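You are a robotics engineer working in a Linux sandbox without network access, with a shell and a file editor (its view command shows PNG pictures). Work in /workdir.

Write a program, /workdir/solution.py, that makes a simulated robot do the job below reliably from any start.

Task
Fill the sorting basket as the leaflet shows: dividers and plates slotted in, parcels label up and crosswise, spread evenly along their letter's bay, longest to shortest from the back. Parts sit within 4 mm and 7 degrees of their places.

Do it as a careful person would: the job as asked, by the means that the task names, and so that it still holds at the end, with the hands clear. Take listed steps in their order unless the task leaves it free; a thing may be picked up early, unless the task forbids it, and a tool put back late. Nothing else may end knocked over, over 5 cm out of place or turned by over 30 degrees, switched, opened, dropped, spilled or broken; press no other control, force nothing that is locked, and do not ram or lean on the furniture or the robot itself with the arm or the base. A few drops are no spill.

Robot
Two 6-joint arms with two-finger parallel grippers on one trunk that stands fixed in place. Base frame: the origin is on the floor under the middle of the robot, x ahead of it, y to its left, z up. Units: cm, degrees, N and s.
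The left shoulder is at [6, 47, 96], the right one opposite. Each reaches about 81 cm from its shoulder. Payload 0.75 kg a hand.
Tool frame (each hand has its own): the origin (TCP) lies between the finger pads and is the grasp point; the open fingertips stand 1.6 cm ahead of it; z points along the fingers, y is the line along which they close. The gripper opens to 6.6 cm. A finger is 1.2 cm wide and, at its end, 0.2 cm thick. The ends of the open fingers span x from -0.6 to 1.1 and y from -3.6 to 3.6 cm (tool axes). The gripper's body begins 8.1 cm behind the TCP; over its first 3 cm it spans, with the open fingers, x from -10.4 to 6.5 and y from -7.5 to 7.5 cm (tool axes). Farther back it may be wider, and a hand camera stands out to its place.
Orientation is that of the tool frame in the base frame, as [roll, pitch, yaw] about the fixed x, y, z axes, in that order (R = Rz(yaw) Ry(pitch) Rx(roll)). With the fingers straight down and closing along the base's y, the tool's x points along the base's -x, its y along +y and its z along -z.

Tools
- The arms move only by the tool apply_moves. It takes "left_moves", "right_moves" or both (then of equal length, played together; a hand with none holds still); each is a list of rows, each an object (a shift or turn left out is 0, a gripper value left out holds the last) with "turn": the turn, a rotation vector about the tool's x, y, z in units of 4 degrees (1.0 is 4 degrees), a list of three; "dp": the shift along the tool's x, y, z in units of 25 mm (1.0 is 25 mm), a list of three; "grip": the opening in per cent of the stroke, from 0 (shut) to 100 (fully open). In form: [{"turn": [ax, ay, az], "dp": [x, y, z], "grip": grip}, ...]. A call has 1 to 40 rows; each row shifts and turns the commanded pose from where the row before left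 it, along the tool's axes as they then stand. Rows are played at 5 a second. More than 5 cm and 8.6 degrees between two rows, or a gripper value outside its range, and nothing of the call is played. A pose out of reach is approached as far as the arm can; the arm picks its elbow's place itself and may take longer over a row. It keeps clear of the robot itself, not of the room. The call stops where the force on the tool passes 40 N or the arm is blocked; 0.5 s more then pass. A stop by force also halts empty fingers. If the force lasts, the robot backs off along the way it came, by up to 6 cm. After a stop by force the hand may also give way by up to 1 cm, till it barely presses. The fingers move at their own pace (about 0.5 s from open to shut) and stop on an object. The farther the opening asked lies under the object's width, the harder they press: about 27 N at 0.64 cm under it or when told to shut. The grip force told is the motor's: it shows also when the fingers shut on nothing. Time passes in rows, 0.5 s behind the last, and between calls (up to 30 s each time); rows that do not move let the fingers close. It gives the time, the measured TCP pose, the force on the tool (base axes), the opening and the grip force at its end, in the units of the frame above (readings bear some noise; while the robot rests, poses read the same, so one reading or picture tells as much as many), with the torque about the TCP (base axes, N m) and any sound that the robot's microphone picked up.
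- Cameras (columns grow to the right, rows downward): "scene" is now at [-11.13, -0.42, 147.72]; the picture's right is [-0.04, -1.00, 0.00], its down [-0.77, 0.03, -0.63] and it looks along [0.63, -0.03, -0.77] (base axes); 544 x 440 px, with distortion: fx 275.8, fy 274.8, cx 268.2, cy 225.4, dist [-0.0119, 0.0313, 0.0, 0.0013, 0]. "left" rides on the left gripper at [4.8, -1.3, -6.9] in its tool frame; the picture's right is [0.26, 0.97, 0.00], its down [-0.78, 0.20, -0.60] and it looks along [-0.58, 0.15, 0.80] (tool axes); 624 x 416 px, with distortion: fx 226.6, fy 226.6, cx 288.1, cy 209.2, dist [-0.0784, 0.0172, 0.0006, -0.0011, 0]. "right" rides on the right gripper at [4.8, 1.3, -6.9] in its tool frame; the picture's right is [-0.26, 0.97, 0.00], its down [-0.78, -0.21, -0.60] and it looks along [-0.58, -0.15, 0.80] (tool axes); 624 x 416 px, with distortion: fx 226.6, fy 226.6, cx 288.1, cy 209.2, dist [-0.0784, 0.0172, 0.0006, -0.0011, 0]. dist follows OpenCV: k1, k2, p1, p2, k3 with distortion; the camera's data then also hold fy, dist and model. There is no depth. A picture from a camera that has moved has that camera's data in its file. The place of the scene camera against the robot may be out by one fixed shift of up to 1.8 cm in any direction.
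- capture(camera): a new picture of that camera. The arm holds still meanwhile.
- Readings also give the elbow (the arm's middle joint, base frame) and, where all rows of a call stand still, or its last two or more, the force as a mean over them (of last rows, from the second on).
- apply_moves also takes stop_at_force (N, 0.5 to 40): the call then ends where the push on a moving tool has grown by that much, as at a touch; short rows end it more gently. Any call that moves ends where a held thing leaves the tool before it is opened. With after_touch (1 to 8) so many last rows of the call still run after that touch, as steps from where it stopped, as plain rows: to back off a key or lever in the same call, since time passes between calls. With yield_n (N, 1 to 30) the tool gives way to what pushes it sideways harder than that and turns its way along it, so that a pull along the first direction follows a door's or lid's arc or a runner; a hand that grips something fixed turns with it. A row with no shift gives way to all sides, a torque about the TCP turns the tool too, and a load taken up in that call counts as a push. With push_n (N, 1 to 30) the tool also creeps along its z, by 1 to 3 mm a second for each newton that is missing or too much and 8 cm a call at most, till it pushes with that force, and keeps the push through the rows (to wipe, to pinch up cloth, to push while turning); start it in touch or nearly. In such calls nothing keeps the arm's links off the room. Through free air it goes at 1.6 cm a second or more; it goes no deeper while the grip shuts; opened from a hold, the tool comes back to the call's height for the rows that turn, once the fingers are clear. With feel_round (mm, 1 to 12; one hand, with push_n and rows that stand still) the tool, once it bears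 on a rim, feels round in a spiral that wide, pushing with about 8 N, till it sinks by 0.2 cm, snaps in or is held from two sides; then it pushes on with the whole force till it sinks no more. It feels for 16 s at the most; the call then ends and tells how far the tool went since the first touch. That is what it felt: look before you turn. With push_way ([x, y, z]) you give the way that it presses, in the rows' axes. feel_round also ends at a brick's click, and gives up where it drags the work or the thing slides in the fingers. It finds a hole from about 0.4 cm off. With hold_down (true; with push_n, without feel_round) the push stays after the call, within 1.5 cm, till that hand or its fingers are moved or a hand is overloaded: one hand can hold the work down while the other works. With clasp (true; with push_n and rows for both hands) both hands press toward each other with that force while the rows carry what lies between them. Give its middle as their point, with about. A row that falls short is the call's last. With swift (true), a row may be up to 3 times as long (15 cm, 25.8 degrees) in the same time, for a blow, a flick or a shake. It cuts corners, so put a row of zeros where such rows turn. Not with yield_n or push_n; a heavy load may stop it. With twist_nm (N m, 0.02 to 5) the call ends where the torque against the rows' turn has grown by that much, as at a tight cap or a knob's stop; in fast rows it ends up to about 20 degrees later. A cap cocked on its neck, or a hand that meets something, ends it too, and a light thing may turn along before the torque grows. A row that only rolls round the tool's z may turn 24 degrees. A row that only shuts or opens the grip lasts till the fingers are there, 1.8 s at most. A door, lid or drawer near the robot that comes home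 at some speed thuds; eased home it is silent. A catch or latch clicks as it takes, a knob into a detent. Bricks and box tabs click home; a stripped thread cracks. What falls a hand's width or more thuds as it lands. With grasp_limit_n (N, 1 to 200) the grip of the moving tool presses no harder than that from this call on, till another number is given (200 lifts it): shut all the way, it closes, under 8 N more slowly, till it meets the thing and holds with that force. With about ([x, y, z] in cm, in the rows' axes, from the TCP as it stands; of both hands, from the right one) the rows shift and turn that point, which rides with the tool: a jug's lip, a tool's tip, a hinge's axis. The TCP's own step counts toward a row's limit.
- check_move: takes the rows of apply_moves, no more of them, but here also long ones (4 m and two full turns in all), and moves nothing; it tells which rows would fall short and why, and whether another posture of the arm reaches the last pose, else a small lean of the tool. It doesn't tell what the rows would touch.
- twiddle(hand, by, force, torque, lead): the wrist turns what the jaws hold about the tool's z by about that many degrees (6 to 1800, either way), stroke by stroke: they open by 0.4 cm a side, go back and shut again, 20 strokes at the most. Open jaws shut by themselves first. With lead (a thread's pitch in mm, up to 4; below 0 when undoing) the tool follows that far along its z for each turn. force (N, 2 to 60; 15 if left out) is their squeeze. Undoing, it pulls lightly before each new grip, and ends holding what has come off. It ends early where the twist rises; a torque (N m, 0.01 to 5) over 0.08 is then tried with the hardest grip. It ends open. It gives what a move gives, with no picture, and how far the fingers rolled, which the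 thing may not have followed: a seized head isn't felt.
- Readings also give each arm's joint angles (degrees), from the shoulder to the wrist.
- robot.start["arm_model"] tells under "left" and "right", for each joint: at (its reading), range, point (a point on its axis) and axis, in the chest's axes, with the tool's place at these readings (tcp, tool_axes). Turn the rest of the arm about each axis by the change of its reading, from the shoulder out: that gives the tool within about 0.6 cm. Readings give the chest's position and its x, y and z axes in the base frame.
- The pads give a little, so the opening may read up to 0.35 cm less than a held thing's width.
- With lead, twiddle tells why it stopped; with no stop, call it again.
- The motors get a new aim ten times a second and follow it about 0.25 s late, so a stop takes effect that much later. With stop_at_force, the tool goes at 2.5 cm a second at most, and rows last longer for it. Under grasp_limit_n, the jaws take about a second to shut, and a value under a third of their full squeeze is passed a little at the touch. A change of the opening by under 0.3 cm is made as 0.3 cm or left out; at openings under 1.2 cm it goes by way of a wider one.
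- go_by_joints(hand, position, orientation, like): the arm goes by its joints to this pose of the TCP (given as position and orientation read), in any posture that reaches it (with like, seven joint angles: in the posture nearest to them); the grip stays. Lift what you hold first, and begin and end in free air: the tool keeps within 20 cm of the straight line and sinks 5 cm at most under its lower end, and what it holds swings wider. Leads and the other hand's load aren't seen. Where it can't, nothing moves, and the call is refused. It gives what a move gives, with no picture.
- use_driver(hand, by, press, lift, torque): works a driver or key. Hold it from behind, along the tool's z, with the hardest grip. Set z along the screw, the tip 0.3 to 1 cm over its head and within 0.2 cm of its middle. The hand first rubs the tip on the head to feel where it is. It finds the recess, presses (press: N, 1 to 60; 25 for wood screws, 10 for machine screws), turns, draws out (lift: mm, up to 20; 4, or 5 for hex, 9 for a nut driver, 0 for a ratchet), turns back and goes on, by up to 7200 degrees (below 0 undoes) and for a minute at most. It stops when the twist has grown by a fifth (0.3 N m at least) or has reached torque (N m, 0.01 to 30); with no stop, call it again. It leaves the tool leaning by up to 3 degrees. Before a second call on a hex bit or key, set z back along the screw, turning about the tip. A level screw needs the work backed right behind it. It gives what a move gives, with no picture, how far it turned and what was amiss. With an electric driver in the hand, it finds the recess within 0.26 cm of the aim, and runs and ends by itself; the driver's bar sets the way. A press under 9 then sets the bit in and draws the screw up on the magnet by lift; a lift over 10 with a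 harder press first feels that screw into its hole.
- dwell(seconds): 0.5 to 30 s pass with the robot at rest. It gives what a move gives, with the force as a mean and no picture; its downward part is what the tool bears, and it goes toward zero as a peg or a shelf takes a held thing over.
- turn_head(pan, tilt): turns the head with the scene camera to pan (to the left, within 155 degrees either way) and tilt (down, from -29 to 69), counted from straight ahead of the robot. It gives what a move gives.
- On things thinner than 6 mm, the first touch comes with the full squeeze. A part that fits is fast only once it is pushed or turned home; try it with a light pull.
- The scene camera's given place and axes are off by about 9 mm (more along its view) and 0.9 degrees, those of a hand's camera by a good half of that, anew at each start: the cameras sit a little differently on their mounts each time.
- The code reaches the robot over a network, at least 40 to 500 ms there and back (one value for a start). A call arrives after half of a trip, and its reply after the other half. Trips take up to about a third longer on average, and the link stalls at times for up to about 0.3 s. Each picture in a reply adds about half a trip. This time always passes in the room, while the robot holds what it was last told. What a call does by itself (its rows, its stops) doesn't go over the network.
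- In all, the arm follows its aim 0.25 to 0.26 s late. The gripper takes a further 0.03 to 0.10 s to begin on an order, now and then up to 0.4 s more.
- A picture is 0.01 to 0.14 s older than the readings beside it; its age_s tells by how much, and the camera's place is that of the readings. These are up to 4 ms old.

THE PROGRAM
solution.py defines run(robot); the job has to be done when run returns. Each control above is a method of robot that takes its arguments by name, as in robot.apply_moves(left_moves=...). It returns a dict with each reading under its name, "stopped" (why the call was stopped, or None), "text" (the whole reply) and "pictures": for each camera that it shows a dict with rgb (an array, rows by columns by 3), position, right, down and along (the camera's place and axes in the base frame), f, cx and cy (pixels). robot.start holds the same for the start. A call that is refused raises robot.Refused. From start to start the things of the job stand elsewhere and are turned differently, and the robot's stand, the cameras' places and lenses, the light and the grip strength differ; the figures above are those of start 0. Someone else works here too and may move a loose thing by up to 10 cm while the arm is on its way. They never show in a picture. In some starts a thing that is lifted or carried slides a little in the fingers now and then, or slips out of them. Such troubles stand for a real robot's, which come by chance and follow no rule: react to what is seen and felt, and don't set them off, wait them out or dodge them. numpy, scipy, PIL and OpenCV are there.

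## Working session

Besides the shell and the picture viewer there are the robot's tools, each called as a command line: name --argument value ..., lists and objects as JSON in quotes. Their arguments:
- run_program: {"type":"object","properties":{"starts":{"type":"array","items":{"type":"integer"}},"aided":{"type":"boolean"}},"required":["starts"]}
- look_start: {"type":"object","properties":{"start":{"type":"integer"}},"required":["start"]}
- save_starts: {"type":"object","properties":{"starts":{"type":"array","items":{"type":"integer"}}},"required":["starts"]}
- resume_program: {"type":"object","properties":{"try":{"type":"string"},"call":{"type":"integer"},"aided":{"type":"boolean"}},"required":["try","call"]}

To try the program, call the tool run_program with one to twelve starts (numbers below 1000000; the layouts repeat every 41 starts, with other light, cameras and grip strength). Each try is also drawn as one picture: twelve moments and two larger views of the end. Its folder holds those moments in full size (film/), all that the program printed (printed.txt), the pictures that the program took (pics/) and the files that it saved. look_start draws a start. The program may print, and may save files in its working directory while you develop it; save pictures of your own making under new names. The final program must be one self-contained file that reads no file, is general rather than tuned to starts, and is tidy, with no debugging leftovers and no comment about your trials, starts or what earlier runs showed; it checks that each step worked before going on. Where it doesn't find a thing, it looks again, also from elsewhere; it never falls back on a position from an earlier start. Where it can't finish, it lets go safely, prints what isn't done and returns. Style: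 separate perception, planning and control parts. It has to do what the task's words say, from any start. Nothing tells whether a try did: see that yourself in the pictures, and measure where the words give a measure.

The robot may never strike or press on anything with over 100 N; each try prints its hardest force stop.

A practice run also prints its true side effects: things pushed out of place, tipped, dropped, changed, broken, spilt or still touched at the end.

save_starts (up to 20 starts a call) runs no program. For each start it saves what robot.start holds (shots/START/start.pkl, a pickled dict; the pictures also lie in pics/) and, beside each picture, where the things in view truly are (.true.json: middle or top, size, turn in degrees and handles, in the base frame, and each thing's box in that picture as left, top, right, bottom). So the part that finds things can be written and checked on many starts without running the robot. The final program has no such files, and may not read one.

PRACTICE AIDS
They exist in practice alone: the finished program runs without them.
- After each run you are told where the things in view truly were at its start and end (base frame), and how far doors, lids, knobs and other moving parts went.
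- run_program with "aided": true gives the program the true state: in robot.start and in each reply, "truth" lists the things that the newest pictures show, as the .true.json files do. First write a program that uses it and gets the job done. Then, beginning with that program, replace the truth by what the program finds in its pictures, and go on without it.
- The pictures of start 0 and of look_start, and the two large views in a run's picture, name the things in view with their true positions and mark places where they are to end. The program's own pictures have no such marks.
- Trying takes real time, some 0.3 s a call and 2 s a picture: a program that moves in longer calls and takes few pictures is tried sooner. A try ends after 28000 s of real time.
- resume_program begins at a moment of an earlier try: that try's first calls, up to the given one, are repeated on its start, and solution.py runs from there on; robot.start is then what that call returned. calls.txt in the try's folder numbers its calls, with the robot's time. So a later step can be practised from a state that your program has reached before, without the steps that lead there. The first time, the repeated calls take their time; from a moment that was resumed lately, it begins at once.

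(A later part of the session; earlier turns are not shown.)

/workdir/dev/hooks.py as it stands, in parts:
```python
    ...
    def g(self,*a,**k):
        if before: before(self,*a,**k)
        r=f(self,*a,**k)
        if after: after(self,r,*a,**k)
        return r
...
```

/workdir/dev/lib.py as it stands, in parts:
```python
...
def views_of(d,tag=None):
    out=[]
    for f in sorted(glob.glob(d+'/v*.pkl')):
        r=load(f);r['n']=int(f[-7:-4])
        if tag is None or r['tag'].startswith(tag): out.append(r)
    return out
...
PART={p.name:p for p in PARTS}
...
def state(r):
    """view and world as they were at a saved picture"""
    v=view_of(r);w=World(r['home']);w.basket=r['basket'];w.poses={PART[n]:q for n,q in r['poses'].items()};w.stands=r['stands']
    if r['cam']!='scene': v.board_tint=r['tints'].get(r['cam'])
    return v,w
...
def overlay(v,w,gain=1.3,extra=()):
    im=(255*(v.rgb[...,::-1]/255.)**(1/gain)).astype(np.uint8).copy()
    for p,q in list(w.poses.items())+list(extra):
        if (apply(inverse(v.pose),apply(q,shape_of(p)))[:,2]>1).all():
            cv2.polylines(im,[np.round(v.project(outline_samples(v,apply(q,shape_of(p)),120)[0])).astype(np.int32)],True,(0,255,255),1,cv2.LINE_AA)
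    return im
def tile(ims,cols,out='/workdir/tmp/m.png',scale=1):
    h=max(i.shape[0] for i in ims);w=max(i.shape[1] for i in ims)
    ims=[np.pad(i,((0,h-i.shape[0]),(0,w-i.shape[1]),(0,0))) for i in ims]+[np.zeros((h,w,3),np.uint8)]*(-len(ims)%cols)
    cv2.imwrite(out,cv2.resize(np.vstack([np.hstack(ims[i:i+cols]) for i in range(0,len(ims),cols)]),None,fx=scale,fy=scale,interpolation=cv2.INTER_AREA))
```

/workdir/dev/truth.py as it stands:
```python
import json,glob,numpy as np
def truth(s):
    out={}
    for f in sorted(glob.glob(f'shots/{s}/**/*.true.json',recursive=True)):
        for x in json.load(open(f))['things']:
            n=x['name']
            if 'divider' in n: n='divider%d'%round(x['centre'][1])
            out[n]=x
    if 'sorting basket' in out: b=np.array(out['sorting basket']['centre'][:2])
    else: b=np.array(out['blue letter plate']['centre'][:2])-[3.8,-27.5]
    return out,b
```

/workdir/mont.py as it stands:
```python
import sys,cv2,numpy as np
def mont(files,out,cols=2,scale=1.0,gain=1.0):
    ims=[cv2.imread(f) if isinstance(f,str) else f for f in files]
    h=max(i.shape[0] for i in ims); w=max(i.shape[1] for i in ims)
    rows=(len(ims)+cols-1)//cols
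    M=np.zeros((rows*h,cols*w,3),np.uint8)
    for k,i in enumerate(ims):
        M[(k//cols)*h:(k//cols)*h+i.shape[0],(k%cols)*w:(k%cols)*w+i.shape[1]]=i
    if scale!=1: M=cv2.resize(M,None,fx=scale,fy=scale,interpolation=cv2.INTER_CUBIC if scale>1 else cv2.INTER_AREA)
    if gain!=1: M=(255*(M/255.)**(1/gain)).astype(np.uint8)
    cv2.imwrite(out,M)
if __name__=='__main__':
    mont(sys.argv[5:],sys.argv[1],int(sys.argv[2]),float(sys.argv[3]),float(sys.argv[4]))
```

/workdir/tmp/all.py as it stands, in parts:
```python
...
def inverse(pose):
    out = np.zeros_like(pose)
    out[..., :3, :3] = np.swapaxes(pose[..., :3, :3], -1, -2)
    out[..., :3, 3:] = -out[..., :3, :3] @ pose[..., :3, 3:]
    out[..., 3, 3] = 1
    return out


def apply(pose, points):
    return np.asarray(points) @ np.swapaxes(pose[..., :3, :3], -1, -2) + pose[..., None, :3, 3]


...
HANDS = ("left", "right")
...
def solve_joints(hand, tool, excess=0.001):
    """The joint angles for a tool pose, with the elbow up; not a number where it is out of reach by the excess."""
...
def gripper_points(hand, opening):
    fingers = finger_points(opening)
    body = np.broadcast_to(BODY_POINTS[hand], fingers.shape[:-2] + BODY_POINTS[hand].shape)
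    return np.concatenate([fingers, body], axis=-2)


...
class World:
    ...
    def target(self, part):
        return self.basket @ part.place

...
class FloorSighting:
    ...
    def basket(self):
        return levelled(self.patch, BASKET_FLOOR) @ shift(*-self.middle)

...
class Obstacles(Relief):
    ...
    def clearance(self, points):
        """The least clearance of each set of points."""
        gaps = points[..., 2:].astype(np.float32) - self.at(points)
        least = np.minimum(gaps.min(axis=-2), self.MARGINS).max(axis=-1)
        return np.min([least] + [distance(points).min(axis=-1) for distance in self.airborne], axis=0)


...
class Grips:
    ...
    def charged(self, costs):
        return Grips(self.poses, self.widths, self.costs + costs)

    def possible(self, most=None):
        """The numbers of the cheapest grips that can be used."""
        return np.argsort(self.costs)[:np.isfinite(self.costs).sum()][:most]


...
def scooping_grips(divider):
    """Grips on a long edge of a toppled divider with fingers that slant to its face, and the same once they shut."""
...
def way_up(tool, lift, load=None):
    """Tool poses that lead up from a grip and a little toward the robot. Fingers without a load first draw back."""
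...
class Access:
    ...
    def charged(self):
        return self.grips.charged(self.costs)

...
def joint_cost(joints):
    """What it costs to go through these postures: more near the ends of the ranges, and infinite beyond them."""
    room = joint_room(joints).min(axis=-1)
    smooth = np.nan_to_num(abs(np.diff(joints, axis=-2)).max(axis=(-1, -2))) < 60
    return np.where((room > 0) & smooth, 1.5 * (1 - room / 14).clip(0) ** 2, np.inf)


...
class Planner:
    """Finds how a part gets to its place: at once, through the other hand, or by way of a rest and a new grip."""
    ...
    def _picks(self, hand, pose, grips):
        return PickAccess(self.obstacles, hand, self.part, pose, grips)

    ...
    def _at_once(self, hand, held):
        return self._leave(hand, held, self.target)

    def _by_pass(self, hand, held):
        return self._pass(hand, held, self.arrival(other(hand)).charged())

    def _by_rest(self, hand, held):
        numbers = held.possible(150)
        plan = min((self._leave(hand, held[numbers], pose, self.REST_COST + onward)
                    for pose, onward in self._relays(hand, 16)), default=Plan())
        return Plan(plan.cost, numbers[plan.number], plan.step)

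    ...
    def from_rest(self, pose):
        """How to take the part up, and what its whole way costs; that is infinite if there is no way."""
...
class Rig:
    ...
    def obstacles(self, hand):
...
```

```bash
cd /workdir && cat dev/e21.py 2>/dev/null | head -80; ls dev; sed -n '/def scooping_grips/,/^def [a-z_]*(/p' src/52_grips.py | head -70
```

```text
def seed_of(S): return int(abs(S.start['left_position'][0])*1000+abs(S.start['right_position'][1])*77)
def divs(S): return [(t['centre'],t['yaw'],t['tilt'],t['foot_top_z']) for t in S.last.get('truth',[]) if 'divider' in t['name'] and t['centre'][2]!=80.1]
def experiment(J,S):
    LIMIT[0]=1900;rng=np.random.default_rng(seed_of(S)+3);rig=J.rig
    any(J.attempt(J.prepare) for _ in range(3));w=J.world
    J.attempt(J.bring_basket_near,DIVIDERS)
    def search(s,part,near):
        S.tag='search '+part.name;r=s._find_at(part,near) or s._find_at(part,near+[0,-5,0]) or s._find_at(part,near+[0,5,0])
        q=w.poses.get(part);LOG('  FOUND',r and (q[:3,3]-np.r_[S.G[:2,3],0],'yaw %.0f tilt %.0f'%(yaw_of(q),np.degrees(np.arccos(q[2,2])))),divs(S));return r
    Eyes.search=search
    def before(s,reach):
        SCOOP[0]=(6.,15.,200.)[int(rng.integers(3))];S.last_reach=reach
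    def scooped(s,r,reach):
        S.tag='scooped';J.eyes.picture(reach.hand);a=J.rig.arms[reach.hand]
        LOG('  SCOOPED',SCOOP[0],'open %.1f'%reach.opening,'->',a.opening,divs(S),'call',S.calls)
    hook(Handler,'_scoop',before,scooped)
    J.bring(DIVIDERS[0]);p=DIVIDERS[1];home=w.poses[p];J.slides[p]=9
    for trial in range(7):
        for _ in range(5):
            if not rig.holder():
                try: J.attempt(J.step,p)
                except NoWay as e: print(e);break
        hand=rig.holder()
        if not hand: print('lost at trial',trial);break
        if trial==6 or time.time()-T0>1200: J.bring(p);print('done',trial,J.is_done(p));break
        def once():
            if trial:
                rig.go(hand,w.target(p)@shift(z=17)@turn('y',180))
                if J.eyes.inspect(hand): J.eyes.check_grip(hand,'left');LOG('      ',divs(S))
                else: LOG('  NO INSPECT')
            arm=rig.arms[hand]
            rig.go(hand,shift(home[0,3]+rng.uniform(-2,1),home[1,3]+rng.uniform(.7,4.5),93.5)@turn('y',180))
            arm.grip(arm.opening+.4);LOG('DROPPED',trial)
            arm.line(shift(z=1)@arm.tool,1.5)
            raise Trouble('dropped on purpose')
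        J.attempt(once)
    J.attempt(J.rig.park,*HANDS)
aid.py
base.py
carve.py
crop.py
drop.py
drops.py
e1.py
e10.py
e11.py
e12.py
e13.py
e14.py
e15.py
e16.py
e17.py
e18.py
e19.py
e2.py
e20.py
e21.py
e3.py
e4.py
e5.py
e6.py
e7.py
e8.py
e9.py
ed.py
fake.py
fric.py
geo.py
harness.py
hooks.py
kfit.py
kfit2.py
kfit3.py
kin0.py
lat0.py
lat1.py
leaf.py
leaf2.py
leaf3.py
lib.py
mk.sh
plot.py
puts.py
show.sh
t1.py
t2.py
t3.py
truth.py
x1.py
xlib.py
def scooping_grips(divider):
    """Grips on a long edge of a toppled divider with fingers that slant to its face, and the same once they shut."""
    flip, x, pitch, roll, depth, slant = grid((0, 2), range(-8, 9, 2), range(-30, 31, 15), (0, 180), (2.6, 2.0, 1.6),
                                              (0, 20, -20, 35, -35, 48, -48, 55, -55, 62, -62))
    costs = 0.05 * x ** 2 + 0.08 * abs(pitch) + 4 * (2.6 - depth) + 0.003 * slant ** 2

    def grips(angle):
        """The edge lies so deep along one finger, and the tip of the other one comes down on the face."""
        gap, cosine = depth * np.tan(np.radians(angle)), np.cos(np.radians(angle))
        edge = FLIPS[flip] @ shift(x, 0, divider.size[2] / 2) @ turn("x", angle) @ shift(y=-gap / 2)
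        poses = edge @ turn("y", 180 + pitch) @ turn("z", roll) @ shift(-PAD[0], 0, depth - FINGERTIP)
        return Grips(poses, abs(gap) + divider.size[1] * cosine, costs)

    grips, once_shut = grips(slant), grips(0 * slant)
    return grips[grips.widths < FULL_OPENING - 1], once_shut[grips.widths < FULL_OPENING - 1]


def held_points(part, grip, inset=0.0):
```

```bash
cd /workdir && cat src/52_grips.py
```

```text
# ======================================================================================================================
# Planning: grips, handovers and the way of a part to its place
# ======================================================================================================================

LEAST_CLEARANCE = 0.24


@dataclass
class Grips:
    """Ways to hold a part: the tool's poses in the part's frame, and what each costs."""
    poses: np.ndarray
    widths: np.ndarray
    costs: np.ndarray

    @staticmethod
    def only(pose, width):
        return Grips(pose[None], np.array([width]), np.zeros(1))

    def __getitem__(self, index):
        return Grips(self.poses[index], self.widths[index], self.costs[index])

    def charged(self, costs):
        return Grips(self.poses, self.widths, self.costs + costs)

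    def possible(self, most=None):
        """The numbers of the cheapest grips that can be used."""
        return np.argsort(self.costs)[:np.isfinite(self.costs).sum()][:most]


@functools.cache
def grips_of(part):
    """All the grips that hold a part by two opposite faces."""
    length, _, height = part.size
    if part.kind == "parcel":
        along = [x for x in (0, 0.7, -0.7, 1.4, -1.4, 2.1, -2.1) if abs(x) < length / 2 - 0.8]
        levels = [z for z in (0, 0.4, -0.4) if abs(z) < height / 2 - 0.45]
        spots = [(1, (x, 0, z), 0.35 * abs(x) + 0.3 * abs(z)) for x in along for z in levels]
        spots += [(2, (x, 0, 0), 1.0 + 0.35 * abs(x)) for x in along]
        spots += [(0, (0, 0, z), 0.5 + 0.3 * abs(z)) for z in levels if length < FULL_OPENING - 1]
    elif part.kind == "divider":
        spots = [(1, (x, 0, 1.9), 0.03 * x * x) for x in (0, 2, -2, 4, -4, 6, -6, 8, -8)]
    else:
        spots = [(1, (0, 0, 1.3), 0.0)] + [(1, (x, 0, z), 1.5) for x in (-1.0, 1.0) for z in (1.7, 0.7, 0.0)]
        spots += [(0, (0, 0, z), 1.5) for z in (1.5, 0.3)]
        for y in (-0.55, 0.55):  # the very tips of the fingers take a plate that has fallen
            spots += [(0, (0, y, z), 12.0) for z in (-1.8, -0.9, 0, 0.9, 1.8)] + [(2, (x, y, 0), 14.0) for x in (-1, 1)]
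    closing = {0: turn("z", 90), 1: np.eye(4), 2: turn("x", 90)}
    angle, roll = grid(range(0, 360, 10), (0, 180))
    turns = turn("y", angle) @ turn("z", roll) @ shift(*-PAD)
    grips = Grips(np.concatenate([shift(*spot) @ closing[axis] @ turns for axis, spot, _ in spots]),
                  np.repeat([part.size[axis] for axis, _, _ in spots], len(turns)),
                  np.repeat([cost for _, _, cost in spots], len(turns)))
    body = apply(grips.poses, np.vstack(list(BODY_POINTS.values())))
    return grips[box_distance(body, -part.size / 2, part.size / 2).min(axis=1) > 0.8]


def askew_grips(parcel, pose):
    """Grips that are turned about the upright, for a parcel to which no hand can stand square."""
    grips = grips_of(parcel)
    number, angle = grid(np.nonzero((abs((pose @ grips.poses)[:, 2, 1]) < 0.1) & (grips.costs < 0.7))[0],
                         (12, -12, 24, -24, 36, -36))
    tools, cosine = pose @ grips.poses[number], np.cos(np.radians(angle))
    pads = shift(*apply(tools, [PAD])[:, 0].T)
    poses = inverse(pose) @ pads @ turn("z", angle) @ inverse(pads) @ tools
    widths = np.minimum((grips.widths[number] + 2.0 * np.sqrt(1 - cosine ** 2)) / cosine,
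                        abs(poses[:, :3, 1]) @ parcel.size)
    return Grips(poses, widths, grips.costs[number] + 0.3 * abs(angle))[widths < FULL_OPENING - 0.8]


def scooping_grips(divider):
    """Grips on a long edge of a toppled divider with fingers that slant to its face, and the same once they shut."""
    flip, x, pitch, roll, depth, slant = grid((0, 2), range(-8, 9, 2), range(-30, 31, 15), (0, 180), (2.6, 2.0, 1.6),
                                              (0, 20, -20, 35, -35, 48, -48, 55, -55, 62, -62))
    costs = 0.05 * x ** 2 + 0.08 * abs(pitch) + 4 * (2.6 - depth) + 0.003 * slant ** 2

    def grips(angle):
        """The edge lies so deep along one finger, and the tip of the other one comes down on the face."""
        gap, cosine = depth * np.tan(np.radians(angle)), np.cos(np.radians(angle))
        edge = FLIPS[flip] @ shift(x, 0, divider.size[2] / 2) @ turn("x", angle) @ shift(y=-gap / 2)
        poses = edge @ turn("y", 180 + pitch) @ turn("z", roll) @ shift(-PAD[0], 0, depth - FINGERTIP)
        return Grips(poses, abs(gap) + divider.size[1] * cosine, costs)

    grips, once_shut = grips(slant), grips(0 * slant)
    return grips[grips.widths < FULL_OPENING - 1], once_shut[grips.widths < FULL_OPENING - 1]


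def held_points(part, grip, inset=0.0):
    """Points on the edges of a held part, in the tool frame."""
    return apply(inverse(grip), box_edges(inset - part.size / 2, part.size / 2 - inset, 0.9))


@dataclass
class Reach:
    """How a hand takes a part from a resting pose, or leaves it there."""
    hand: str
    pose: np.ndarray
    grip: np.ndarray
    width: float
    tool: np.ndarray
    opening: float
    lift: float


def way_up(tool, lift, load=None):
    """Tool poses that lead up from a grip and a little toward the robot. Fingers without a load first draw back."""
    rise = np.linspace(0, lift, 7)[:, None]
    straight = {"parcel": 2.0, "plate": 4.0, "divider": 8.0}[load.kind] if load else 3.0
    back = np.minimum(rise, 0.0 if load else 3.0)
    poses = np.repeat(tool[..., None, :, :], len(rise), axis=-3)
    poses[..., :3, 3] += (rise - back) * [0, 0, 1] - back * poses[..., :3, 2] - (rise - straight).clip(0) * [0.17, 0, 0]
    return poses


class Access:
    """The cheapest way for a hand to use each grip for leaving a part at one resting pose.

    Where the hand has no room to stand square to a parcel, it tips about the parcel's length.
    """

    TIPS, TIP_COST = (0, 7, -7, 13, -13, 19, -19, 25, -25, 30, -30), 0.12
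    GAPS = ((1.0, 0.0), (0.45, 0.8))  # between the open fingers and the part, each with its cost
    LEEWAY = 0.0  # how near the parcel itself may come to other things beyond the usual

    def __init__(self, obstacles, hand, part, pose, grips):
        self.obstacles, self.hand, self.part, self.pose, self.grips = obstacles, hand, part, pose, grips
        self.height = abs(pose[2, :3]) @ part.size
        ring = pose[:3, 3] + np.column_stack(grid((-4, 0, 4), (-4, 0, 4), (0,)))
        top = obstacles.at(np.vstack([ring, apply(pose, box_corners(part.size / 2))]))[:, -1].max()
        self.lift = np.clip(top + 2.0 - (pose[2, 3] - self.height / 2), 6.0, 13.0)
        self.costs = np.full(len(grips.costs), np.inf)
        self.tools, self.openings = pose @ grips.poses, grips.widths.copy()
        askew = 0.72 if has_toppled(part, pose) else 0.6
        usable = (abs(self.tools[:, 2, 1]) < askew) & (self.tools[:, 2, 2] < -0.25) & np.isfinite(grips.costs)
        tips = self.TIPS if part.kind == "parcel" else (0,)
        for tip, (gap, gap_cost) in itertools.product(tips, self.GAPS):
            least = self.TIP_COST * abs(tip) + gap_cost
            numbers = np.nonzero(usable & (self.costs > least + 0.3))[0]
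            for batch in np.array_split(numbers, len(numbers) // 120 + 1):
                self._improve(batch, tip, gap, least)

    def _tipped(self, index, tip, rise):
        """The tools, raised and then tipped about the part's middle."""
        tools = self.pose @ self.grips.poses[index]
        middle = shift(*self.pose[:3, 3]) @ turn("z", np.degrees(np.arctan2(tools[:, 1, 1], tools[:, 0, 1])))
        return middle @ turn("y", tip) @ shift(z=rise) @ inverse(middle) @ tools

    def _tools(self, index, tip):
        """A tipped parcel is set on its edge. It sinks back between the opening fingers, and so stays in the middle."""
        sine, cosine = abs(np.sin(np.radians(tip))), np.cos(np.radians(tip))
        rise = (self.grips.widths[index] / 2 - 0.35) * sine - (self.height / 2 - 0.35) * (1 - cosine)
        return self._tipped(index, tip, rise / cosine)

    def _other_ways(self, index, tools, openings):
        """The tool poses, and the points that ride along, of the ways on which the hand holds the part."""
        way = way_up(tools, self.lift, self.part)
        ways = [(way, gripper_points(self.hand, self.grips.widths[index]))]
        if self.part.kind == "parcel":
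            ways.append((way[:, 1:], held_points(self.part, self.grips.poses[index], self.LEEWAY)))
        return ways

    def _improve(self, index, tip, gap, least):
        tools, widths = self._tools(index, tip), self.grips.widths[index]
        openings = np.minimum(widths + 2 * gap + self.height * abs(np.sin(np.radians(tip))) / 2, FULL_OPENING)
        empty = way_up(tools, self.lift)
        joints = solve_joints(self.hand, np.concatenate([empty, way_up(tools, self.lift, self.part)], axis=1))
        lean = np.degrees(np.arccos(np.clip(-(self.pose @ self.grips.poses[index])[:, 2, 2], -1, 1)))
        costs = least + 0.02 * lean + joint_cost(joints)
        good = np.nonzero(costs < self.costs[index])[0]
        good = good[self.obstacles.clearance(apply(tools[good], gripper_points(self.hand, openings[good])))
                    > LEAST_CLEARANCE]
        if not len(good):
            return
        ways = [(empty[good], gripper_points(self.hand, openings[good])),
                *self._other_ways(index[good], tools[good], openings[good])]
        clearance = np.hstack([self.obstacles.clearance(apply(way, points[:, None])) for way, points in ways]).min(1)
        costs[good] += np.where(clearance > LEAST_CLEARANCE, 5.0 * (1.0 - clearance).clip(0) ** 2, np.inf)
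        good = good[costs[good] < self.costs[index[good]]]
        self.costs[index[good]], self.tools[index[good]] = costs[good], tools[good]
        self.openings[index[good]] = openings[good]

    def charged(self):
        return self.grips.charged(self.costs)

    def reach(self, number):
        return Reach(self.hand, self.pose, self.grips.poses[number], self.grips.widths[number], self.tools[number],
                     self.openings[number], self.lift)


class PickAccess(Access):
    """The ways for a hand to take a part up. A parcel may lie against other things."""

    TIPS, TIP_COST, LEEWAY = (0, 7, -7), 0.6, 0.6
    RISE = 0.0  # how far over their grip tipped fingers take hold, if the parcel is high enough

    def _tools(self, index, tip):
        """A parcel stays level between tipped fingers, so both must reach its sides. Else there is no tool pose."""
        tools, widths = self._tipped(index, tip, 0.0), self.grips.widths[index]
        if not tip:
            return tools
        ends = tools @ shift(PAD[0], np.outer((1, -1), widths / 2), FINGERTIP)
        heights = ends[..., 2, 3] - (self.pose[2, 3] - self.height / 2)
        rise = np.minimum(self.height - 0.62 - heights.max(axis=0), self.RISE)
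        rise[heights.min(axis=0) + rise < 0.3] = np.nan
        return self._tipped(index, tip, rise / np.cos(np.radians(tip)))


class DragAccess(PickAccess):
    """The ways for a hand to take hold of a parcel, drag it to a target near by, and leave it there."""

    TIPS, TIP_COST, RISE = (0, 7, -7, 10, -10, 13, -13, 16, -16, 19, -19, 25, -25), 0.2, 0.4
    GAPS = Access.GAPS + ((0.15, 3.5),)

    def __init__(self, obstacles, hand, part, pose, target):
        self.drag = blend(pose, target, 1.0, 12.0) @ inverse(pose)
        grips = grips_of(part)
        super().__init__(obstacles, hand, part, pose, grips[abs(grips.poses[:, 2, 1]) < 0.5])

    def _other_ways(self, index, tools, openings):
        way, widths = self.drag @ tools[:, None], self.grips.widths[index]
        load = held_points(self.part, inverse(self.pose) @ tools, self.LEEWAY)
        return [(way, np.concatenate([gripper_points(self.hand, widths), load], axis=1)),
                (way_up(way[:, -1], self.lift), gripper_points(self.hand, openings))]


def joint_cost(joints):
    """What it costs to go through these postures: more near the ends of the ranges, and infinite beyond them."""
    room = joint_room(joints).min(axis=-1)
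    smooth = np.nan_to_num(abs(np.diff(joints, axis=-2)).max(axis=(-1, -2))) < 60
    return np.where((room > 0) & smooth, 1.5 * (1 - room / 14).clip(0) ** 2, np.inf)


@dataclass
class Handover:
    """How the other hand takes a held part over in the air."""
    hand: str  # the hand that takes it
    pose: np.ndarray  # of the part
    grip: np.ndarray
    width: float


HANDOVER_GAP, HANDOVER_BACK = 0.7, 7.0


def hands_apart(giver, given, taken):
    """How far apart two hands stay while one closes in on a part and the other lets go of it."""
    distance = np.inf
    for hand, mine, theirs in ((giver, given, taken), (other(giver), taken, given)):
        points = gripper_points(other(hand), np.minimum(theirs.widths + HANDOVER_GAP, FULL_OPENING))[:, ::2]
        for back in (0.0, 2.5):
            near = apply(inverse(mine.poses) @ theirs.poses @ shift(z=-back), points)
            widths = mine.widths[:, None]
            distance = np.minimum(distance, gripper_distance(hand, near, widths, widths + 2 * HANDOVER_GAP).min(axis=1))
    return distance


def meeting_pose(obstacles, world, part, giver, given, taken):
    """A pose of the part over the basket at which both hands reach their grips, with its cost."""
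    x, y, z, yaw, pitch, roll = grid((-7, 0), (-6, 0, 6), (101, 107), range(0, 360, 30), (-60, -30, 0, 30, 60),
                                     range(0, 360, 30))
    poses = shift(min(world.basket[0, 3], 44) + x, y, z) @ turn("z", yaw) @ turn("y", pitch) @ turn("x", roll)
    tools = {giver: poses @ given, other(giver): poses @ taken}
    ways = {hand: tools[hand][:, None] @ shift(z=[0, -HANDOVER_BACK]) for hand in HANDS}
    joints = {hand: solve_joints(hand, ways[hand]) for hand in HANDS}
    costs = 0.04 * (z - 101) + 0.01 * abs(y) + sum(joint_cost(joints[hand]) for hand in HANDS)
    for hand in HANDS:
        costs = costs + 0.004 * np.nan_to_num(abs(joints[hand][:, 0, [3, 5]]).sum(axis=1))
        costs[tools[hand][:, 1, 2] * SIDE[hand] > -0.35] = np.inf
    for best in np.argsort(costs)[:min(np.isfinite(costs).sum(), 60)]:
        points = [apply(ways[hand][best], gripper_points(hand, FULL_OPENING)).reshape(-1, 3) for hand in HANDS]
        if obstacles.clearance(np.vstack(points + [apply(poses[best], box_corners(part.size / 2))])) > 2.9:
            return poses[best], costs[best]
    return None, np.inf


@dataclass(order=True)
class Plan:
    cost: float = np.inf
    number: int = 0  # of the grip that it begins with
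    step: object = field(default=None, compare=False)  # what to do next with the part in the hand


class Planner:
    """Finds how a part gets to its place: at once, through the other hand, or by way of a rest and a new grip."""

    HANDOVER_COST, REST_COST, ASKEW_COST = 5.0, 6.0, 50.0

    def __init__(self, world, part, target):
        self.world, self.part, self.target = world, part, target
        self.obstacles = Obstacles(world, without=part)
        self.grips = grips_of(part)
        self.arrival = functools.cache(lambda hand: self._access(hand, target, self.grips))

    def _access(self, hand, pose, grips):
        return Access(self.obstacles, hand, self.part, pose, grips)

    def _picks(self, hand, pose, grips):
        return PickAccess(self.obstacles, hand, self.part, pose, grips)

    def _leave(self, hand, held, pose, extra=0.0):
        access = self._access(hand, pose, held)
        costs = access.charged().costs + extra
        best = np.argmin(costs)
        return Plan(costs[best], best, access.reach(best))

    def _pass(self, hand, held, wanted, extra=0.0):
        """The best handover from one of the held grips to one of the wanted ones."""
        first, second = grid(held.possible(250), wanted.possible(250))
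        given, taken = held.poses[first], wanted.poses[second]
        apart = np.linalg.norm(apply(given, [PAD]) - apply(taken, [PAD]), axis=-1)[:, 0]
        crossed = abs((given[:, :3, 1] * taken[:, :3, 1]).sum(axis=1)) < 0.5
        wrists = np.linalg.norm(apply(given, [(0, 0, -10)]) - apply(taken, [(0, 0, -10)]), axis=-1)[:, 0]
        costs = np.where((crossed | (apart > 1.6)) & (wrists > 14), held.costs[first] + wanted.costs[second], np.inf)
        order = np.argsort(costs)[:np.isfinite(costs).sum()][:4000]
        plan, tried = Plan(), 0
        for batch in np.array_split(order, len(order) // 300 + 1):
            if not len(batch) or costs[batch[0]] + self.HANDOVER_COST + extra + 1.0 > plan.cost:
                break
            room = hands_apart(hand, held[first[batch]], wanted[second[batch]])
            totals = np.where(room > 0.45, costs[batch] + 4.0 * (1.3 - room).clip(0) ** 2, np.inf)
            for k in np.argsort(totals)[:min(np.isfinite(totals).sum(), 3)]:
                total, pair = totals[k] + self.HANDOVER_COST + extra, batch[k]
                if total + 1.0 < plan.cost and tried < 12:
                    tried += 1
                    pose, cost = meeting_pose(self.obstacles, self.world, self.part, hand, given[pair], taken[pair])
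                    if total + cost < plan.cost:
                        step = Handover(other(hand), pose, taken[pair], wanted.widths[second[pair]])
                        plan = Plan(total + cost, first[pair], step)
        return plan

    def _rests(self, hands, lie=np.eye(4)):
        """Free places for the part that these hands may well reach, the roomiest and handiest first."""
        world, part = self.world, self.part
        if part.kind != "parcel":
            slots = [world.target(each) for each in PARTS if each.kind == part.kind and each is not part]
            return list(filter(world.is_vacant, slots))
        half = abs(lie[:3, :3]) @ part.size / 2
        frames = [world.basket @ shift(x, y) for x in (-4, 0, 4) for y in BAY_Y.values()]
        frames += [world.board @ shift(x, y) for x in range(-12, 13, 3) for y in range(-39, 40, 3) if abs(y) > 25]
        poses = (np.array(frames)[:, None] @ flat_pose(0, 0, half[2], np.arange(0, 360, 90))).reshape(-1, 4, 4)
        outline = box_edges(-half - [0.2, 1.5, 0], half + [0.2, 1.5, 0], 0.6)
        points = apply(poses, outline[outline[:, 2] < 0.01 - half[2]])
        room = ((self.obstacles.at(points) < points[..., 2:] + 0.1).all(axis=1) * Obstacles.MARGINS).max(axis=1)
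        spans = np.array([np.linalg.norm(poses[:, :3, 3] - SHOULDER[hand], axis=1) for hand in hands])
        costs = (0.004 * (spans - 45) ** 2).sum(axis=0) - 0.5 * room
        usable = (room > 0) & (spans.max(axis=0) < 72) & (np.linalg.norm((poses - self.target)[:, :3, 3], axis=1) > 1)
        return list(poses[usable][np.argsort(costs[usable])] @ lie)

    def _relays(self, putter, most):
        """Rests from which a hand can bring the part straight to its place, each with what that costs."""
        for finisher in HANDS:
            arrival = self.arrival(finisher).charged()
            grips = arrival[arrival.possible(60)]
            onward = ((pose, self._picks(finisher, pose, grips).charged().costs.min())
                      for pose in (self._rests({putter, finisher})[:80] if len(grips.costs) else ()))
            yield from itertools.islice((relay for relay in onward if np.isfinite(relay[1])), most)

    def _at_once(self, hand, held):
        return self._leave(hand, held, self.target)

    def _by_pass(self, hand, held):
        return self._pass(hand, held, self.arrival(other(hand)).charged())

    def _by_rest(self, hand, held):
        numbers = held.possible(150)
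        plan = min((self._leave(hand, held[numbers], pose, self.REST_COST + onward)
                    for pose, onward in self._relays(hand, 16)), default=Plan())
        return Plan(plan.cost, numbers[plan.number], plan.step)

    def _by_pass_and_rest(self, hand, held):
        plan, putter = Plan(), other(hand)
        for pose, onward in self._relays(putter, 6):
            if self.REST_COST + onward + self.HANDOVER_COST + 3.0 < plan.cost:
                wanted = self._access(putter, pose, self.grips).charged()
                plan = min(plan, self._pass(hand, held, wanted, self.REST_COST + onward))
        return plan

    def _by_rest_and_more(self, hand, held):
        plan = Plan()
        for pose in self._rests({hand})[:4]:
            option = self._leave(hand, held, pose, self.REST_COST)
            if option.cost < plan.cost:
                holds = {each: self._picks(each, pose, self.grips).charged() for each in HANDS}
                plan = min(plan, Plan(option.cost + self._best(holds, 3)[1].cost, option.number, option.step))
        return plan

    def _best(self, holds, depth=5):
        """The best of the hands that can hold the part, with its plan. A longer way is tried only if it may pay."""
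        ways = ((0.0, self._at_once), (10.0, self._by_pass), (18.0, self._by_rest), (26.0, self._by_pass_and_rest),
                (60.0, self._by_rest_and_more))
        best_hand, best = None, Plan()
        for (worth_it, way), (hand, held) in itertools.product(ways[:depth], holds.items()):
            if len(held.possible()) and best.cost > worth_it + held.costs.min():
                plan = way(hand, held)
                if plan.cost < best.cost:
                    best_hand, best = hand, plan
        return best_hand, best

    def drag_from(self, pose):
        """How to drag a parcel that lies near its place, or None."""
        if self.part.kind != "parcel" or pose[2, 2] < 0.99 or not alike(pose, self.target, 3.5, 40.0):
            return None
        accesses = [DragAccess(self.obstacles, hand, self.part, pose, self.target) for hand in HANDS]
        best = min(accesses, key=lambda access: access.charged().costs.min())
        return next(map(best.reach, best.charged().possible(1)), None)

    def _take(self, pose, grips, once_shut=None):
        picks, holds = {hand: self._picks(hand, pose, grips) for hand in HANDS}, once_shut or grips
        hand, plan = self._best({hand: holds.charged(access.costs) for hand, access in picks.items()})
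        held = holds[plan.number]
        return hand and replace(picks[hand].reach(plan.number), grip=held.poses, width=held.widths), plan.cost

    def from_rest(self, pose):
        """How to take the part up, and what its whole way costs; that is infinite if there is no way."""
        if has_toppled(self.part, pose):
            return self._take(pose, *scooping_grips(self.part))
        reach, cost = self._take(pose, self.grips)
        if cost > 30 and self.part.kind != "parcel":
            return min((reach, cost), self._take(pose @ FLIPS[1], self.grips), key=lambda option: option[1])
        return (reach, cost) if reach else self._take(pose, askew_grips(self.part, pose).charged(self.ASKEW_COST))

    def from_hand(self, hand, grip, width):
        """What to do with the part that a hand holds: a Reach, a Handover, or None if there is no way."""
        return self._best({hand: Grips.only(grip, width)})[1].step

    def set_down(self, hand, grip, width, origin):
        """Any way to be rid of the held part: back to its origin, or to a free place, on any of its faces."""
        lies = [turn("x", angle) for angle in (0, 180, 90, -90)] if self.part.kind == "parcel" else [np.eye(4)]
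        origins = [origin] if self.part.kind == "parcel" or origin[2, 2] > 0.99 else []
        for pose in origins + [pose for lie in lies for pose in self._rests({hand}, lie)[:24]]:
            plan = self._leave(hand, Grips.only(grip, width), pose)
            if np.isfinite(plan.cost):
                return plan.step
        raise Trouble(f"no place to set the {self.part.name} down")
```

```bash
cd /workdir && cat tmp/fd5.py; cat runs/045_start18/log.txt | tail -20 | cut -c1-200; cat dev/lib.py | head -80
```

```text
from lib import *
import dataclasses
@functools.cache
def scooping_grips(divider):
    flip, x, pitch, roll, inside, slant = grid((0, 2), range(-8, 9, 2), (0, 15, -15, 30, -30), (0, 180), (2.7, 2.0), (0,20,-20,35,-35,48,-48,60,-60,68,-68))
    middle = FLIPS[flip] @ shift(x, 0, (divider.size[2] - inside) / 2)
    def tools(angle):
        back = FINGERTIP - inside / 2 * np.cos(np.radians(angle))
        return middle @ turn("x", angle) @ turn("y", 180 + pitch) @ turn("z", roll) @ shift(-PAD[0], 0, -back)
    costs = 0.03 * x ** 2 + 0.05 * abs(pitch) + 3 * (2.7 - inside) + 0.05 * abs(slant)
    thickness = np.full(len(x), divider.size[1])
    widths = inside * abs(np.sin(np.radians(slant))) + thickness * np.cos(np.radians(slant))
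    return Grips(tools(slant), widths, costs), Grips(tools(0 * slant), thickness, costs), np.column_stack([flip,x,pitch,roll,inside,slant])
for d,home,basket,poses,stands,name,q in load('tmp/fallen.pkl'):
    w=World(home);w.basket=basket;w.poses={PART[n]:p for n,p in poses.items()};w.stands=stands;part=PART[name];w.poses[part]=q
    if d=='024_start3': q=shift(z=-.17)@q
    t0=time.time();P=Planner(w,part,w.target(part));g,sq,par=scooping_grips(part)
    picks={h:P._picks(h,q,g) for h in HANDS}
    print(d,'board y %.1f'%(inverse(w.board)@q)[1,3],{h:len(a.charged().possible()) for h,a in picks.items()},'%.1f s'%(time.time()-t0))
    for h,a in picks.items():
        for k in a.charged().possible(4): print('   ',h,par[k],'%.1f'%a.charged().costs[k],'open %.1f'%a.openings[k])
    hand,plan=P._best({h:sq.charged(a.costs) for h,a in picks.items()})
    print('  =>',hand,plan.cost,par[plan.number],hand and describe(plan.step),'%.1f s'%(time.time()-t0))
a=picks['right'];tools=q@g.poses
us=(abs(tools[:,2,1])<.6)&(tools[:,2,2]<-.25);print(us.sum(),q,a.lift)
for k in np.nonzero(us&(par[:,1]==0)&(par[:,2]==0)&(par[:,3]==0))[0]:
    pts=apply(tools[k],gripper_points('right',g.widths[k]+.9))
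    print(par[k],'low %.2f'%pts[:,2].min(),P.obstacles.clearance(pts),joint_cost(solve_joints('right',way_up(tools[k],a.lift))),joint_cost(solve_joints('right',way_up(tools[k],a.lift,part))),tools[k][:3,3])
print([(p.name,z[:3,3]) for p,z in w.poses.items() if p.kind!='parcel'],[s[0][:3,3] for s in w.stands])
 pick right axis y pad [-2.   0.   1.9] lean 20 tip 0 at [ 50.04 -40.36  79.71]
  v42 confirm moved 0.03 0 truth-est [ 0.11  0.12 -0.01] yaw -0 tilt 0 (est tilt 0)
 put right axis y pad [-1.96  0.    1.87] lean 20 tip 0 at [40.32  2.5  80.1 ]
  v43 grip unseen truth-est [ 0.01  0.01 -0.14] yaw -0 tilt 0 (est tilt 0)
  tilt 0
  v44 grip unseen truth-est [ 0.08 -0.02 -0.11] yaw 1 tilt 0 (est tilt 0)
    sinks 1 True [-0.23  0.06 -0.05] F [-2.8 -4.1 -0.4] w 0.31
    sinks 1 True [-0.27  0.03  0.33] F [-2.1 -3.   6.7] w 0.31
  seated [-0.24  0.1   0.09  0.22 -0.12  0.07] right
  v45 RESULT left divider +0 [-0.  0.  0.  0.] truth-est [-0.18  0.02 -0.  ] yaw 0 tilt 0 (est tilt 0)
 pick right axis y pad [0.  0.  1.9] lean 0 tip 0 at [ 50.02 -45.5   79.71]
  v46 confirm moved 0.03 0 truth-est [ 0.13  0.06 -0.01] yaw -0 tilt 0 (est tilt 0)
DROPPED 0
  EXC Trouble('dropped on purpose')
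  TROUBLE t=385 real 338 call 146 v47 NoneType: None

  RELOCATE t=388 real 340 call 148 v47
  FOUND (array([ 50.06, -47.03,  77.21]), 'yaw 0 tilt 117') [([50.1, -47.1, 77.2], 90.0, 120, [75.0, 79.3])]
  EXC NoWay('no way to bring the right divider to its place')
end t=427 real 365 call 160 v52 drags 0
import glob,pickle,sys,time
sys.path.insert(0,'/workdir');sys.path.insert(0,'/workdir/dev')
exec(compile(''.join(open(f).read() for f in sorted(glob.glob('/workdir/src/*.py'))),'/workdir/tmp/all.py','exec'))
open('/workdir/tmp/all.py','w').write(''.join(open(f).read() for f in sorted(glob.glob('/workdir/src/*.py'))))
np.set_printoptions(precision=2,suppress=True,linewidth=220)
from mont import mont
from truth import truth
def load(f): return pickle.load(open(f,'rb'))
exec(open('/workdir/dev/aid.py').read())
def views_of(d,tag=None):
    out=[]
    for f in sorted(glob.glob(d+'/v*.pkl')):
        r=load(f);r['n']=int(f[-7:-4])
        if tag is None or r['tag'].startswith(tag): out.append(r)
    return out
def cal_of(r):
    C=Calibration.__new__(Calibration);C.sightings=[];C.baskets=[];C.fingers={}
    C.models={h:ArmModel(h,r['told_mount'][h],e if e.ndim==2 else np.array([e[:6],0*e[:6],0*e[:6],e[6:]])) for h,e in r['errors'].items()}
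    return C
def view_of(r,C=None):
    if r['cam']=='scene': return View(r['pic'])
    return (C or cal_of(r)).correct(View(r['pic'],r['cam'],r['opening'][r['cam']]))
def recal(d):
    """new-style calibration for an old run"""
    A=views_of(d);V=[r for r in A if r['tag']=='cal' and r['cam']!='scene'];last=A[len(V)+1];C=cal_of(last);C.new_basket_place(last['home'])
    for r in V:
        s=sight_floor(view_of(r,C),last['home'],1.5)
        if s and s.lead>4: C.sightings.append((s,0))
    B=C._fit()
    for h in 2*HANDS: B=C.add_fingers(h)
    return C,B
def crop_overlay(v,shapes,centre,half=70,z=4,gain=1.4,lines=()):
    c=np.round(v.project(np.array([centre],float))[0]).astype(int)
    M=np.array([[z,0,(half-c[0])*z],[0,z,(half-c[1])*z]],float)
    im=cv2.warpAffine(v.rgb[...,::-1].copy(),M,(2*half*z,2*half*z),flags=cv2.INTER_CUBIC);im=(255*(im/255.)**(1/gain)).astype(np.uint8)
    for pts,col in shapes:
        p=v.project(outline_samples(v,pts,120)[0])@M[:,:2].T+M[:,2];cv2.polylines(im,[np.round(p).astype(np.int32)],True,col,1,cv2.LINE_AA)
    for pts,col in lines:
        for p in v.project(pts)@M[:,:2].T+M[:,2]: cv2.circle(im,tuple(np.round(p).astype(int)),1,col,-1)
    return im
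PART={p.name:p for p in PARTS}
def held_of(r):
    for h in HANDS:
        if r['held'][h]: n,g,w=r['held'][h];return h,PART[n],r['tools'][h]@inverse(g)
def state(r):
    """view and world as they were at a saved picture"""
    v=view_of(r);w=World(r['home']);w.basket=r['basket'];w.poses={PART[n]:q for n,q in r['poses'].items()};w.stands=r['stands']
    if r['cam']!='scene': v.board_tint=r['tints'].get(r['cam'])
    return v,w
def rec(d,n): return load('/workdir/runs/%s/v%03d.pkl'%(d,n))
def overlay(v,w,gain=1.3,extra=()):
    im=(255*(v.rgb[...,::-1]/255.)**(1/gain)).astype(np.uint8).copy()
    for p,q in list(w.poses.items())+list(extra):
        if (apply(inverse(v.pose),apply(q,shape_of(p)))[:,2]>1).all():
            cv2.polylines(im,[np.round(v.project(outline_samples(v,apply(q,shape_of(p)),120)[0])).astype(np.int32)],True,(0,255,255),1,cv2.LINE_AA)
    return im
def tile(ims,cols,out='/workdir/tmp/m.png',scale=1):
    h=max(i.shape[0] for i in ims);w=max(i.shape[1] for i in ims)
    ims=[np.pad(i,((0,h-i.shape[0]),(0,w-i.shape[1]),(0,0))) for i in ims]+[np.zeros((h,w,3),np.uint8)]*(-len(ims)%cols)
    cv2.imwrite(out,cv2.resize(np.vstack([np.hstack(ims[i:i+cols]) for i in range(0,len(ims),cols)]),None,fx=scale,fy=scale,interpolation=cv2.INTER_AREA))
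```

```bash
cd /workdir && cat src/70_job.py
```

```text
# ======================================================================================================================
# The job
# ======================================================================================================================

class NoWay(Exception):
    """A part is not to be found, or cannot be brought to its place."""


class Job:
    """Does the leaflet's steps in their order, and tries again where something goes wrong."""

    WELL_PLACED, PLACED = (0.2, 3.5), (0.31, 5.5)
    MOST_STEPS, MOST_TROUBLES = 24, 5  # for one part at a time

    def __init__(self, robot):
        self.mishaps = (Trouble, robot.Refused, ValueError, cv2.error)
        self.rig = Rig(robot)
        self.eyes = Eyes(self.rig)
        self.world = self.handler = None
        self.drags, self.slides = collections.Counter(), collections.Counter()

    def attempt(self, action, *arguments):
        """Runs an action, and gets the hands clear if it fails. Tells whether it ran to its end."""
        try:
            action(*arguments)
            return True
        except self.mishaps as mishap:
            print(f"trouble: {mishap}")
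        if self.handler:
            with contextlib.suppress(*self.mishaps):
                self.handler.back_off()
                self.eyes.relocate_basket()
        return False

    def prepare(self):
        if not self.handler:
            self.eyes.find_basket()
            self.world, self.handler = self.rig.world, Handler(self.rig, self.eyes)
        self.eyes.survey()
        for part in PARTS:
            if part not in self.world.poses:
                self.eyes.search(part, self.last_seen(part))

    def last_seen(self, part):
        """Where to begin looking for a part. One not yet seen may stand by its like, or lie behind the basket."""
        likes = [pose for each, pose in self.world.poses.items() if each.kind == part.kind != "parcel"]
        return self.world.last_seen.get(part, (likes or [self.world.board @ shift(BOARD_HALF[0])])[0][:3, 3])

    def bring_basket_near(self, parts):
        """Slides the basket to where the hands reach all of it, unless the parts can be dragged as it stands."""
        places = [] if all(map(self.drag_for, parts)) else working_places(self.world)
        if places and not alike(self.world.basket, places[0], 2.5, 6.0):
            self.handler.slide_basket(places[0], (0.6, 1.0))
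            self.eyes.study_floor(3, doubt=2.0)

    def return_basket(self):
        if not alike(self.world.basket, self.world.home, 0.25, 0.7):
            self.handler.slide_basket(self.world.home, (0.08, 0.2))

    def is_done(self, part):
        return self.world.in_place(part, *(self.WELL_PLACED if self.drags[part] < 2 else self.PLACED))

    def drag_for(self, part):
        """How to drag a part to its place as the basket stands, or None."""
        if part in self.world.poses and self.drags[part] % 6 < 5:
            return Planner(self.world, part, self.world.target(part)).drag_from(self.world.poses[part])

    def step(self, part):
        """Takes the next step toward a part's place."""
        world, hand = self.world, self.rig.holder()
        if hand:
            return self.carry_on(hand)
        if part not in world.poses:
            if not self.eyes.search(part, self.last_seen(part)):
                raise NoWay(f"the {part.name} is not to be found")
            return
        reach = self.drag_for(part)
        if reach or world.in_place(part, *self.PLACED):
            self.drags[part] += 1
            return reach and self.handler.drag(part, reach)
        reach, cost = Planner(world, part, world.target(part)).from_rest(world.poses[part])
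        if cost > 30 and self.slides[part] < 2:
            cost_there, place = best_working_place(world, part)
            if cost_there < cost - 5 and not alike(place, world.basket, 1.0, 3.0):
                self.slides[part] += 1
                return self.handler.slide_basket(place, (0.3, 1.0))
        if not reach:
            raise NoWay(f"no way to bring the {part.name} to its place")
        world.poses[part] = reach.pose
        self.handler.pick(part, reach)

    def carry_on(self, hand):
        held = self.rig.held[hand]
        planner = Planner(self.world, held.part, self.world.target(held.part))
        step = planner.from_hand(hand, held.final_grip, held.width)
        if isinstance(step, Handover):
            return self.handler.hand_over(hand, step)
        self.handler.put(step or planner.set_down(hand, held.final_grip, held.width, held.origin))
        self.drags[held.part] = 0

    def set_down(self, hand):
        held = self.rig.held[hand]
        planner = Planner(self.world, held.part, self.world.target(held.part))
        self.handler.put(planner.set_down(hand, held.final_grip, held.width, held.origin))

    def let_go(self):
        for way in (self.set_down, self.set_down, self.set_down, self.handler.lay_down):
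            if self.rig.holder():
                self.attempt(way, self.rig.holder())

    def bring(self, part):
        troubles = 0
        try:
            for _ in range(self.MOST_STEPS):
                if not self.is_done(part) and troubles < self.MOST_TROUBLES:
                    troubles += not self.attempt(self.step, part)
        except NoWay as reason:
            print(reason)
        self.let_go()

    def review(self):
        """Measures all parts once more, and takes a closer look at those that are not in place."""
        view = self.eyes.relocate_basket()
        for part in PARTS:
            if self.world.in_place(part, 1.0, 10.0):
                view = self.eyes.measure(part, view)
            if part in self.world.poses and part in self.undone():
                view = self.eyes.measure(part) or view

    def undone(self):
        return [part for part in PARTS if not (self.world and self.world.in_place(part, *self.PLACED))]

    def fill(self):
        """Goes through the leaflet's steps, with two tries at each, and again for what is not in place after that."""
        for _ in range(3):
            for step, _ in itertools.product((DIVIDERS, PLATES, PARCELS), range(2)):
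                todo = [part for part in self.undone() if part in step]
                self.attempt(self.bring_basket_near, todo)
                for part in todo:
                    self.bring(part)
            self.attempt(self.review)
            if not self.undone():
                return

    def put_basket_back(self):
        """Returns the basket to where it stood. Tells whether all in it has stayed in place."""
        undone, before = self.undone(), self.world.basket
        for _ in range(3):
            self.attempt(self.return_basket)
        if self.world.basket is not before:
            self.attempt(self.review)
        return set(self.undone()) <= set(undone)

    def run(self):
        if any(self.attempt(self.prepare) for _ in range(3)):
            for _ in range(3):
                self.fill()
                if self.put_basket_back():
                    break
        if self.world:
            self.attempt(self.rig.park, *HANDS)
        undone = ", ".join(part.name for part in self.undone())
        print(f"Not in place: {undone}." if undone else "The basket is filled as the leaflet shows.")


def run(robot):
    Job(robot).run()
```

```bash
cd /workdir && cat > tmp/fd8.py <<'E'
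from lib import *
R=views_of('runs/045_start18');r=R[-1]
v,w=state(r);part=PART['right divider'];q=w.poses[part];print(q,(inverse(w.board)@q)[:3,3])
P=Planner(w,part,w.target(part));g,sq=scooping_grips(part)
for h in HANDS:
    a=P._picks(h,q,g);print(h,len(a.charged().possible()),a.lift)
tools=q@g.poses
us=(abs(tools[:,2,1])<.72)&(tools[:,2,2]<-.25);print(us.sum())
idx=np.nonzero(us)[0]
cl=P.obstacles.clearance(apply(tools[idx],gripper_points('right',g.widths[idx]+.9)))
jc=joint_cost(solve_joints('right',way_up(tools[idx],a.lift)))
print('clear',(cl>.24).sum(),'joints',np.isfinite(jc).sum(),'both',((cl>.24)&np.isfinite(jc)).sum())
for k in np.argsort(-np.where(np.isfinite(jc),cl,-9))[:8]: print(cl[k],jc[k],tools[idx[k]][:3,2],tools[idx[k]][:3,3],g.widths[idx[k]])
tile([overlay(*state(r)) for r in R[-6:]],3,scale=.8)
E
PYTHONPATH=dev:$PYTHONPATH python3 tmp/fd8.py
```

```text
[[  1.    -0.     0.01  50.18]
 [  0.    -0.45  -0.89 -47.34]
 [  0.     0.89  -0.45  77.21]
 [  0.     0.     0.     1.  ]] [  0.02 -43.07   1.41]
left 0 6.0
right 594 6.0
1350
clear 1048 joints 1021 both 759
1.9438095 0.0 [ 0.   -0.02 -1.  ] [ 52.32 -45.35  79.  ] 3.196950969668487
1.9374313 0.0 [ 0.   -0.02 -1.  ] [ 50.32 -45.36  78.99] 3.196950969668487
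1.9310455 0.0 [ 0.   -0.02 -1.  ] [ 48.32 -45.37  78.99] 3.196950969668487
1.9087677 0.3507632464134587 [-0.5  -0.02 -0.87] [ 52.3  -45.35  78.92] 3.196950969668487
1.9023819 0.011672100142695025 [-0.5  -0.02 -0.87] [ 50.3  -45.36  78.92] 3.196950969668487
1.8959961 0.0 [-0.5  -0.02 -0.87] [ 48.3  -45.37  78.91] 3.196950969668487
1.8732147 1.2800723882270835 [ 0.   -0.15 -0.99] [ 52.02 -44.98  79.13] 2.514467385327802
1.8730545 0.0 [ 0.   -0.15 -0.99] [ 52.32 -44.97  79.13] 2.514467385327802
```

```bash
cd /workdir && cat > tmp/fd8.py <<'E'
from lib import *
R=views_of('runs/045_start18');r=R[-1]
v,w=state(r);part=PART['right divider'];q=w.poses[part];print(w.basket[:3,3])
P=Planner(w,part,w.target(part));g,sq=scooping_grips(part)
for h in HANDS: print(h,'arrival',len(P.arrival(h).charged().possible()))
a=P._picks('right',q,g);held=sq.charged(a.costs)
t0=time.time()
print(P._at_once('right',held).cost,P._by_pass('right',held).cost,P._by_rest('right',held).cost,time.time()-t0)
k=held.possible(12);print(held.costs[k]);print(held.poses[k][:,:3,3],held.poses[k][:,:3,2])
wanted=P.arrival('left').charged();k=wanted.possible(8);print(wanted.costs[k],wanted.poses[k][:,:3,3],wanted.poses[k][:,:3,2])
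print(P.from_rest(q)[1])
E
PYTHONPATH=dev:$PYTHONPATH python3 tmp/fd8.py; grep -n -B2 -A12 "DIVIDER_FOOT" src/30_kit.py | head -90
```

```text
[40.28 -3.06 76.2 ]
left arrival 0
right arrival 96
inf inf inf 0.0026073455810546875
[2.39 2.39 2.61 2.61 3.52 3.89 3.92 3.93 3.95 4.12 4.47 4.47]
[[-0.15 -0.   -2.9 ]
 [ 0.15 -0.   -2.9 ]
 [-2.15 -0.   -2.9 ]
 [-1.85 -0.   -2.9 ]
 [ 1.85 -0.   -2.9 ]
 [ 2.11 -0.   -2.9 ]
 [ 2.4  -0.   -2.97]
 [-2.11 -0.   -2.9 ]
 [-2.4  -0.   -2.97]
 [-3.85 -0.   -2.9 ]
 [-0.15 -0.   -3.5 ]
 [ 0.15 -0.   -3.5 ]] [[ 0.    0.    1.  ]
 [ 0.    0.    1.  ]
 [ 0.    0.    1.  ]
 [ 0.    0.    1.  ]
 [ 0.    0.    1.  ]
 [ 0.26  0.    0.97]
 [ 0.26  0.    0.97]
 [-0.26  0.    0.97]
 [-0.26  0.    0.97]
 [ 0.    0.    1.  ]
 [ 0.    0.    1.  ]
 [ 0.    0.    1.  ]]
[] [] []
inf
13-RIM_PINCH, RIM_WIDTH = (-14.9, 9.7), 1.4  # x and z at which the front rim is held, and its width
14-SLOT_Y, RIB_TOP = 5.57, 5.75
15:DIVIDER_FOOT = 0.915  # the length of a divider's lower edge, as a share of its upper one
16-POCKET_X, POCKET_TOP, POCKET_FLOOR = 15.1, 12.4, 10.85
17-SLOT_DEPTH = {"parcel": 0.0, "plate": POCKET_TOP - POCKET_FLOOR, "divider": RIB_TOP}
18-SLOT_TURN = {"parcel": 180.0, "plate": 5.0, "divider": 1.0}  # a part that is turned farther has an end out of its slot
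19-BAY_Y = {"A": 11.17, "B": 0.0, "C": -11.17}
20-HOLE_STEP = np.array([0.78, 0.39])
21-# The strokes of the letters, for a height of 1.
22-LETTERS = {"A": [[(-0.38, -0.48), (0, 0.5), (0.4, -0.5)], [(-0.25, -0.18), (0.28, -0.2)]],
23-           "B": [[(0.13, 0.03), (0.26, 0.21), (0.18, 0.44), (-0.37, 0.48), (-0.37, -0.47), (0.06, -0.51), (0.3, -0.33),
24-                  (0.32, -0.15), (0.13, 0.03), (-0.37, 0.04)]],
25-           "C": [[(0.3, 0.38), (0.07, 0.5), (-0.21, 0.4), (-0.38, 0.1), (-0.28, -0.32), (-0.06, -0.5), (0.17, -0.49),
26-                  (0.3, -0.39)]]}
27-
--
128-    corners = box_corners(half)
129-    if part.kind == "divider":
130:        corners[corners[:, 2] < 0, 0] *= DIVIDER_FOOT
131-    return corners
132-
133-
134-def label_half(parcel):
135-    return np.array([min(4.1, parcel.size[0] - 1.85), parcel.size[1] - 0.65]) / 2
136-
137-
138-def stands_of(part, pose):
139-    """The wooden blocks that hold a divider or a plate at first, each as a pose and half its size."""
140-    places, half = ((-8.0, 8.0), (1.5, 1.2, 0.85)) if part.kind == "divider" else ((0.0,), (2.6, 0.8, 0.6))
141-    return [(levelled(pose, BOARD_TOP + half[2]) @ shift(x), np.array(half)) for x in places]
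142-
```

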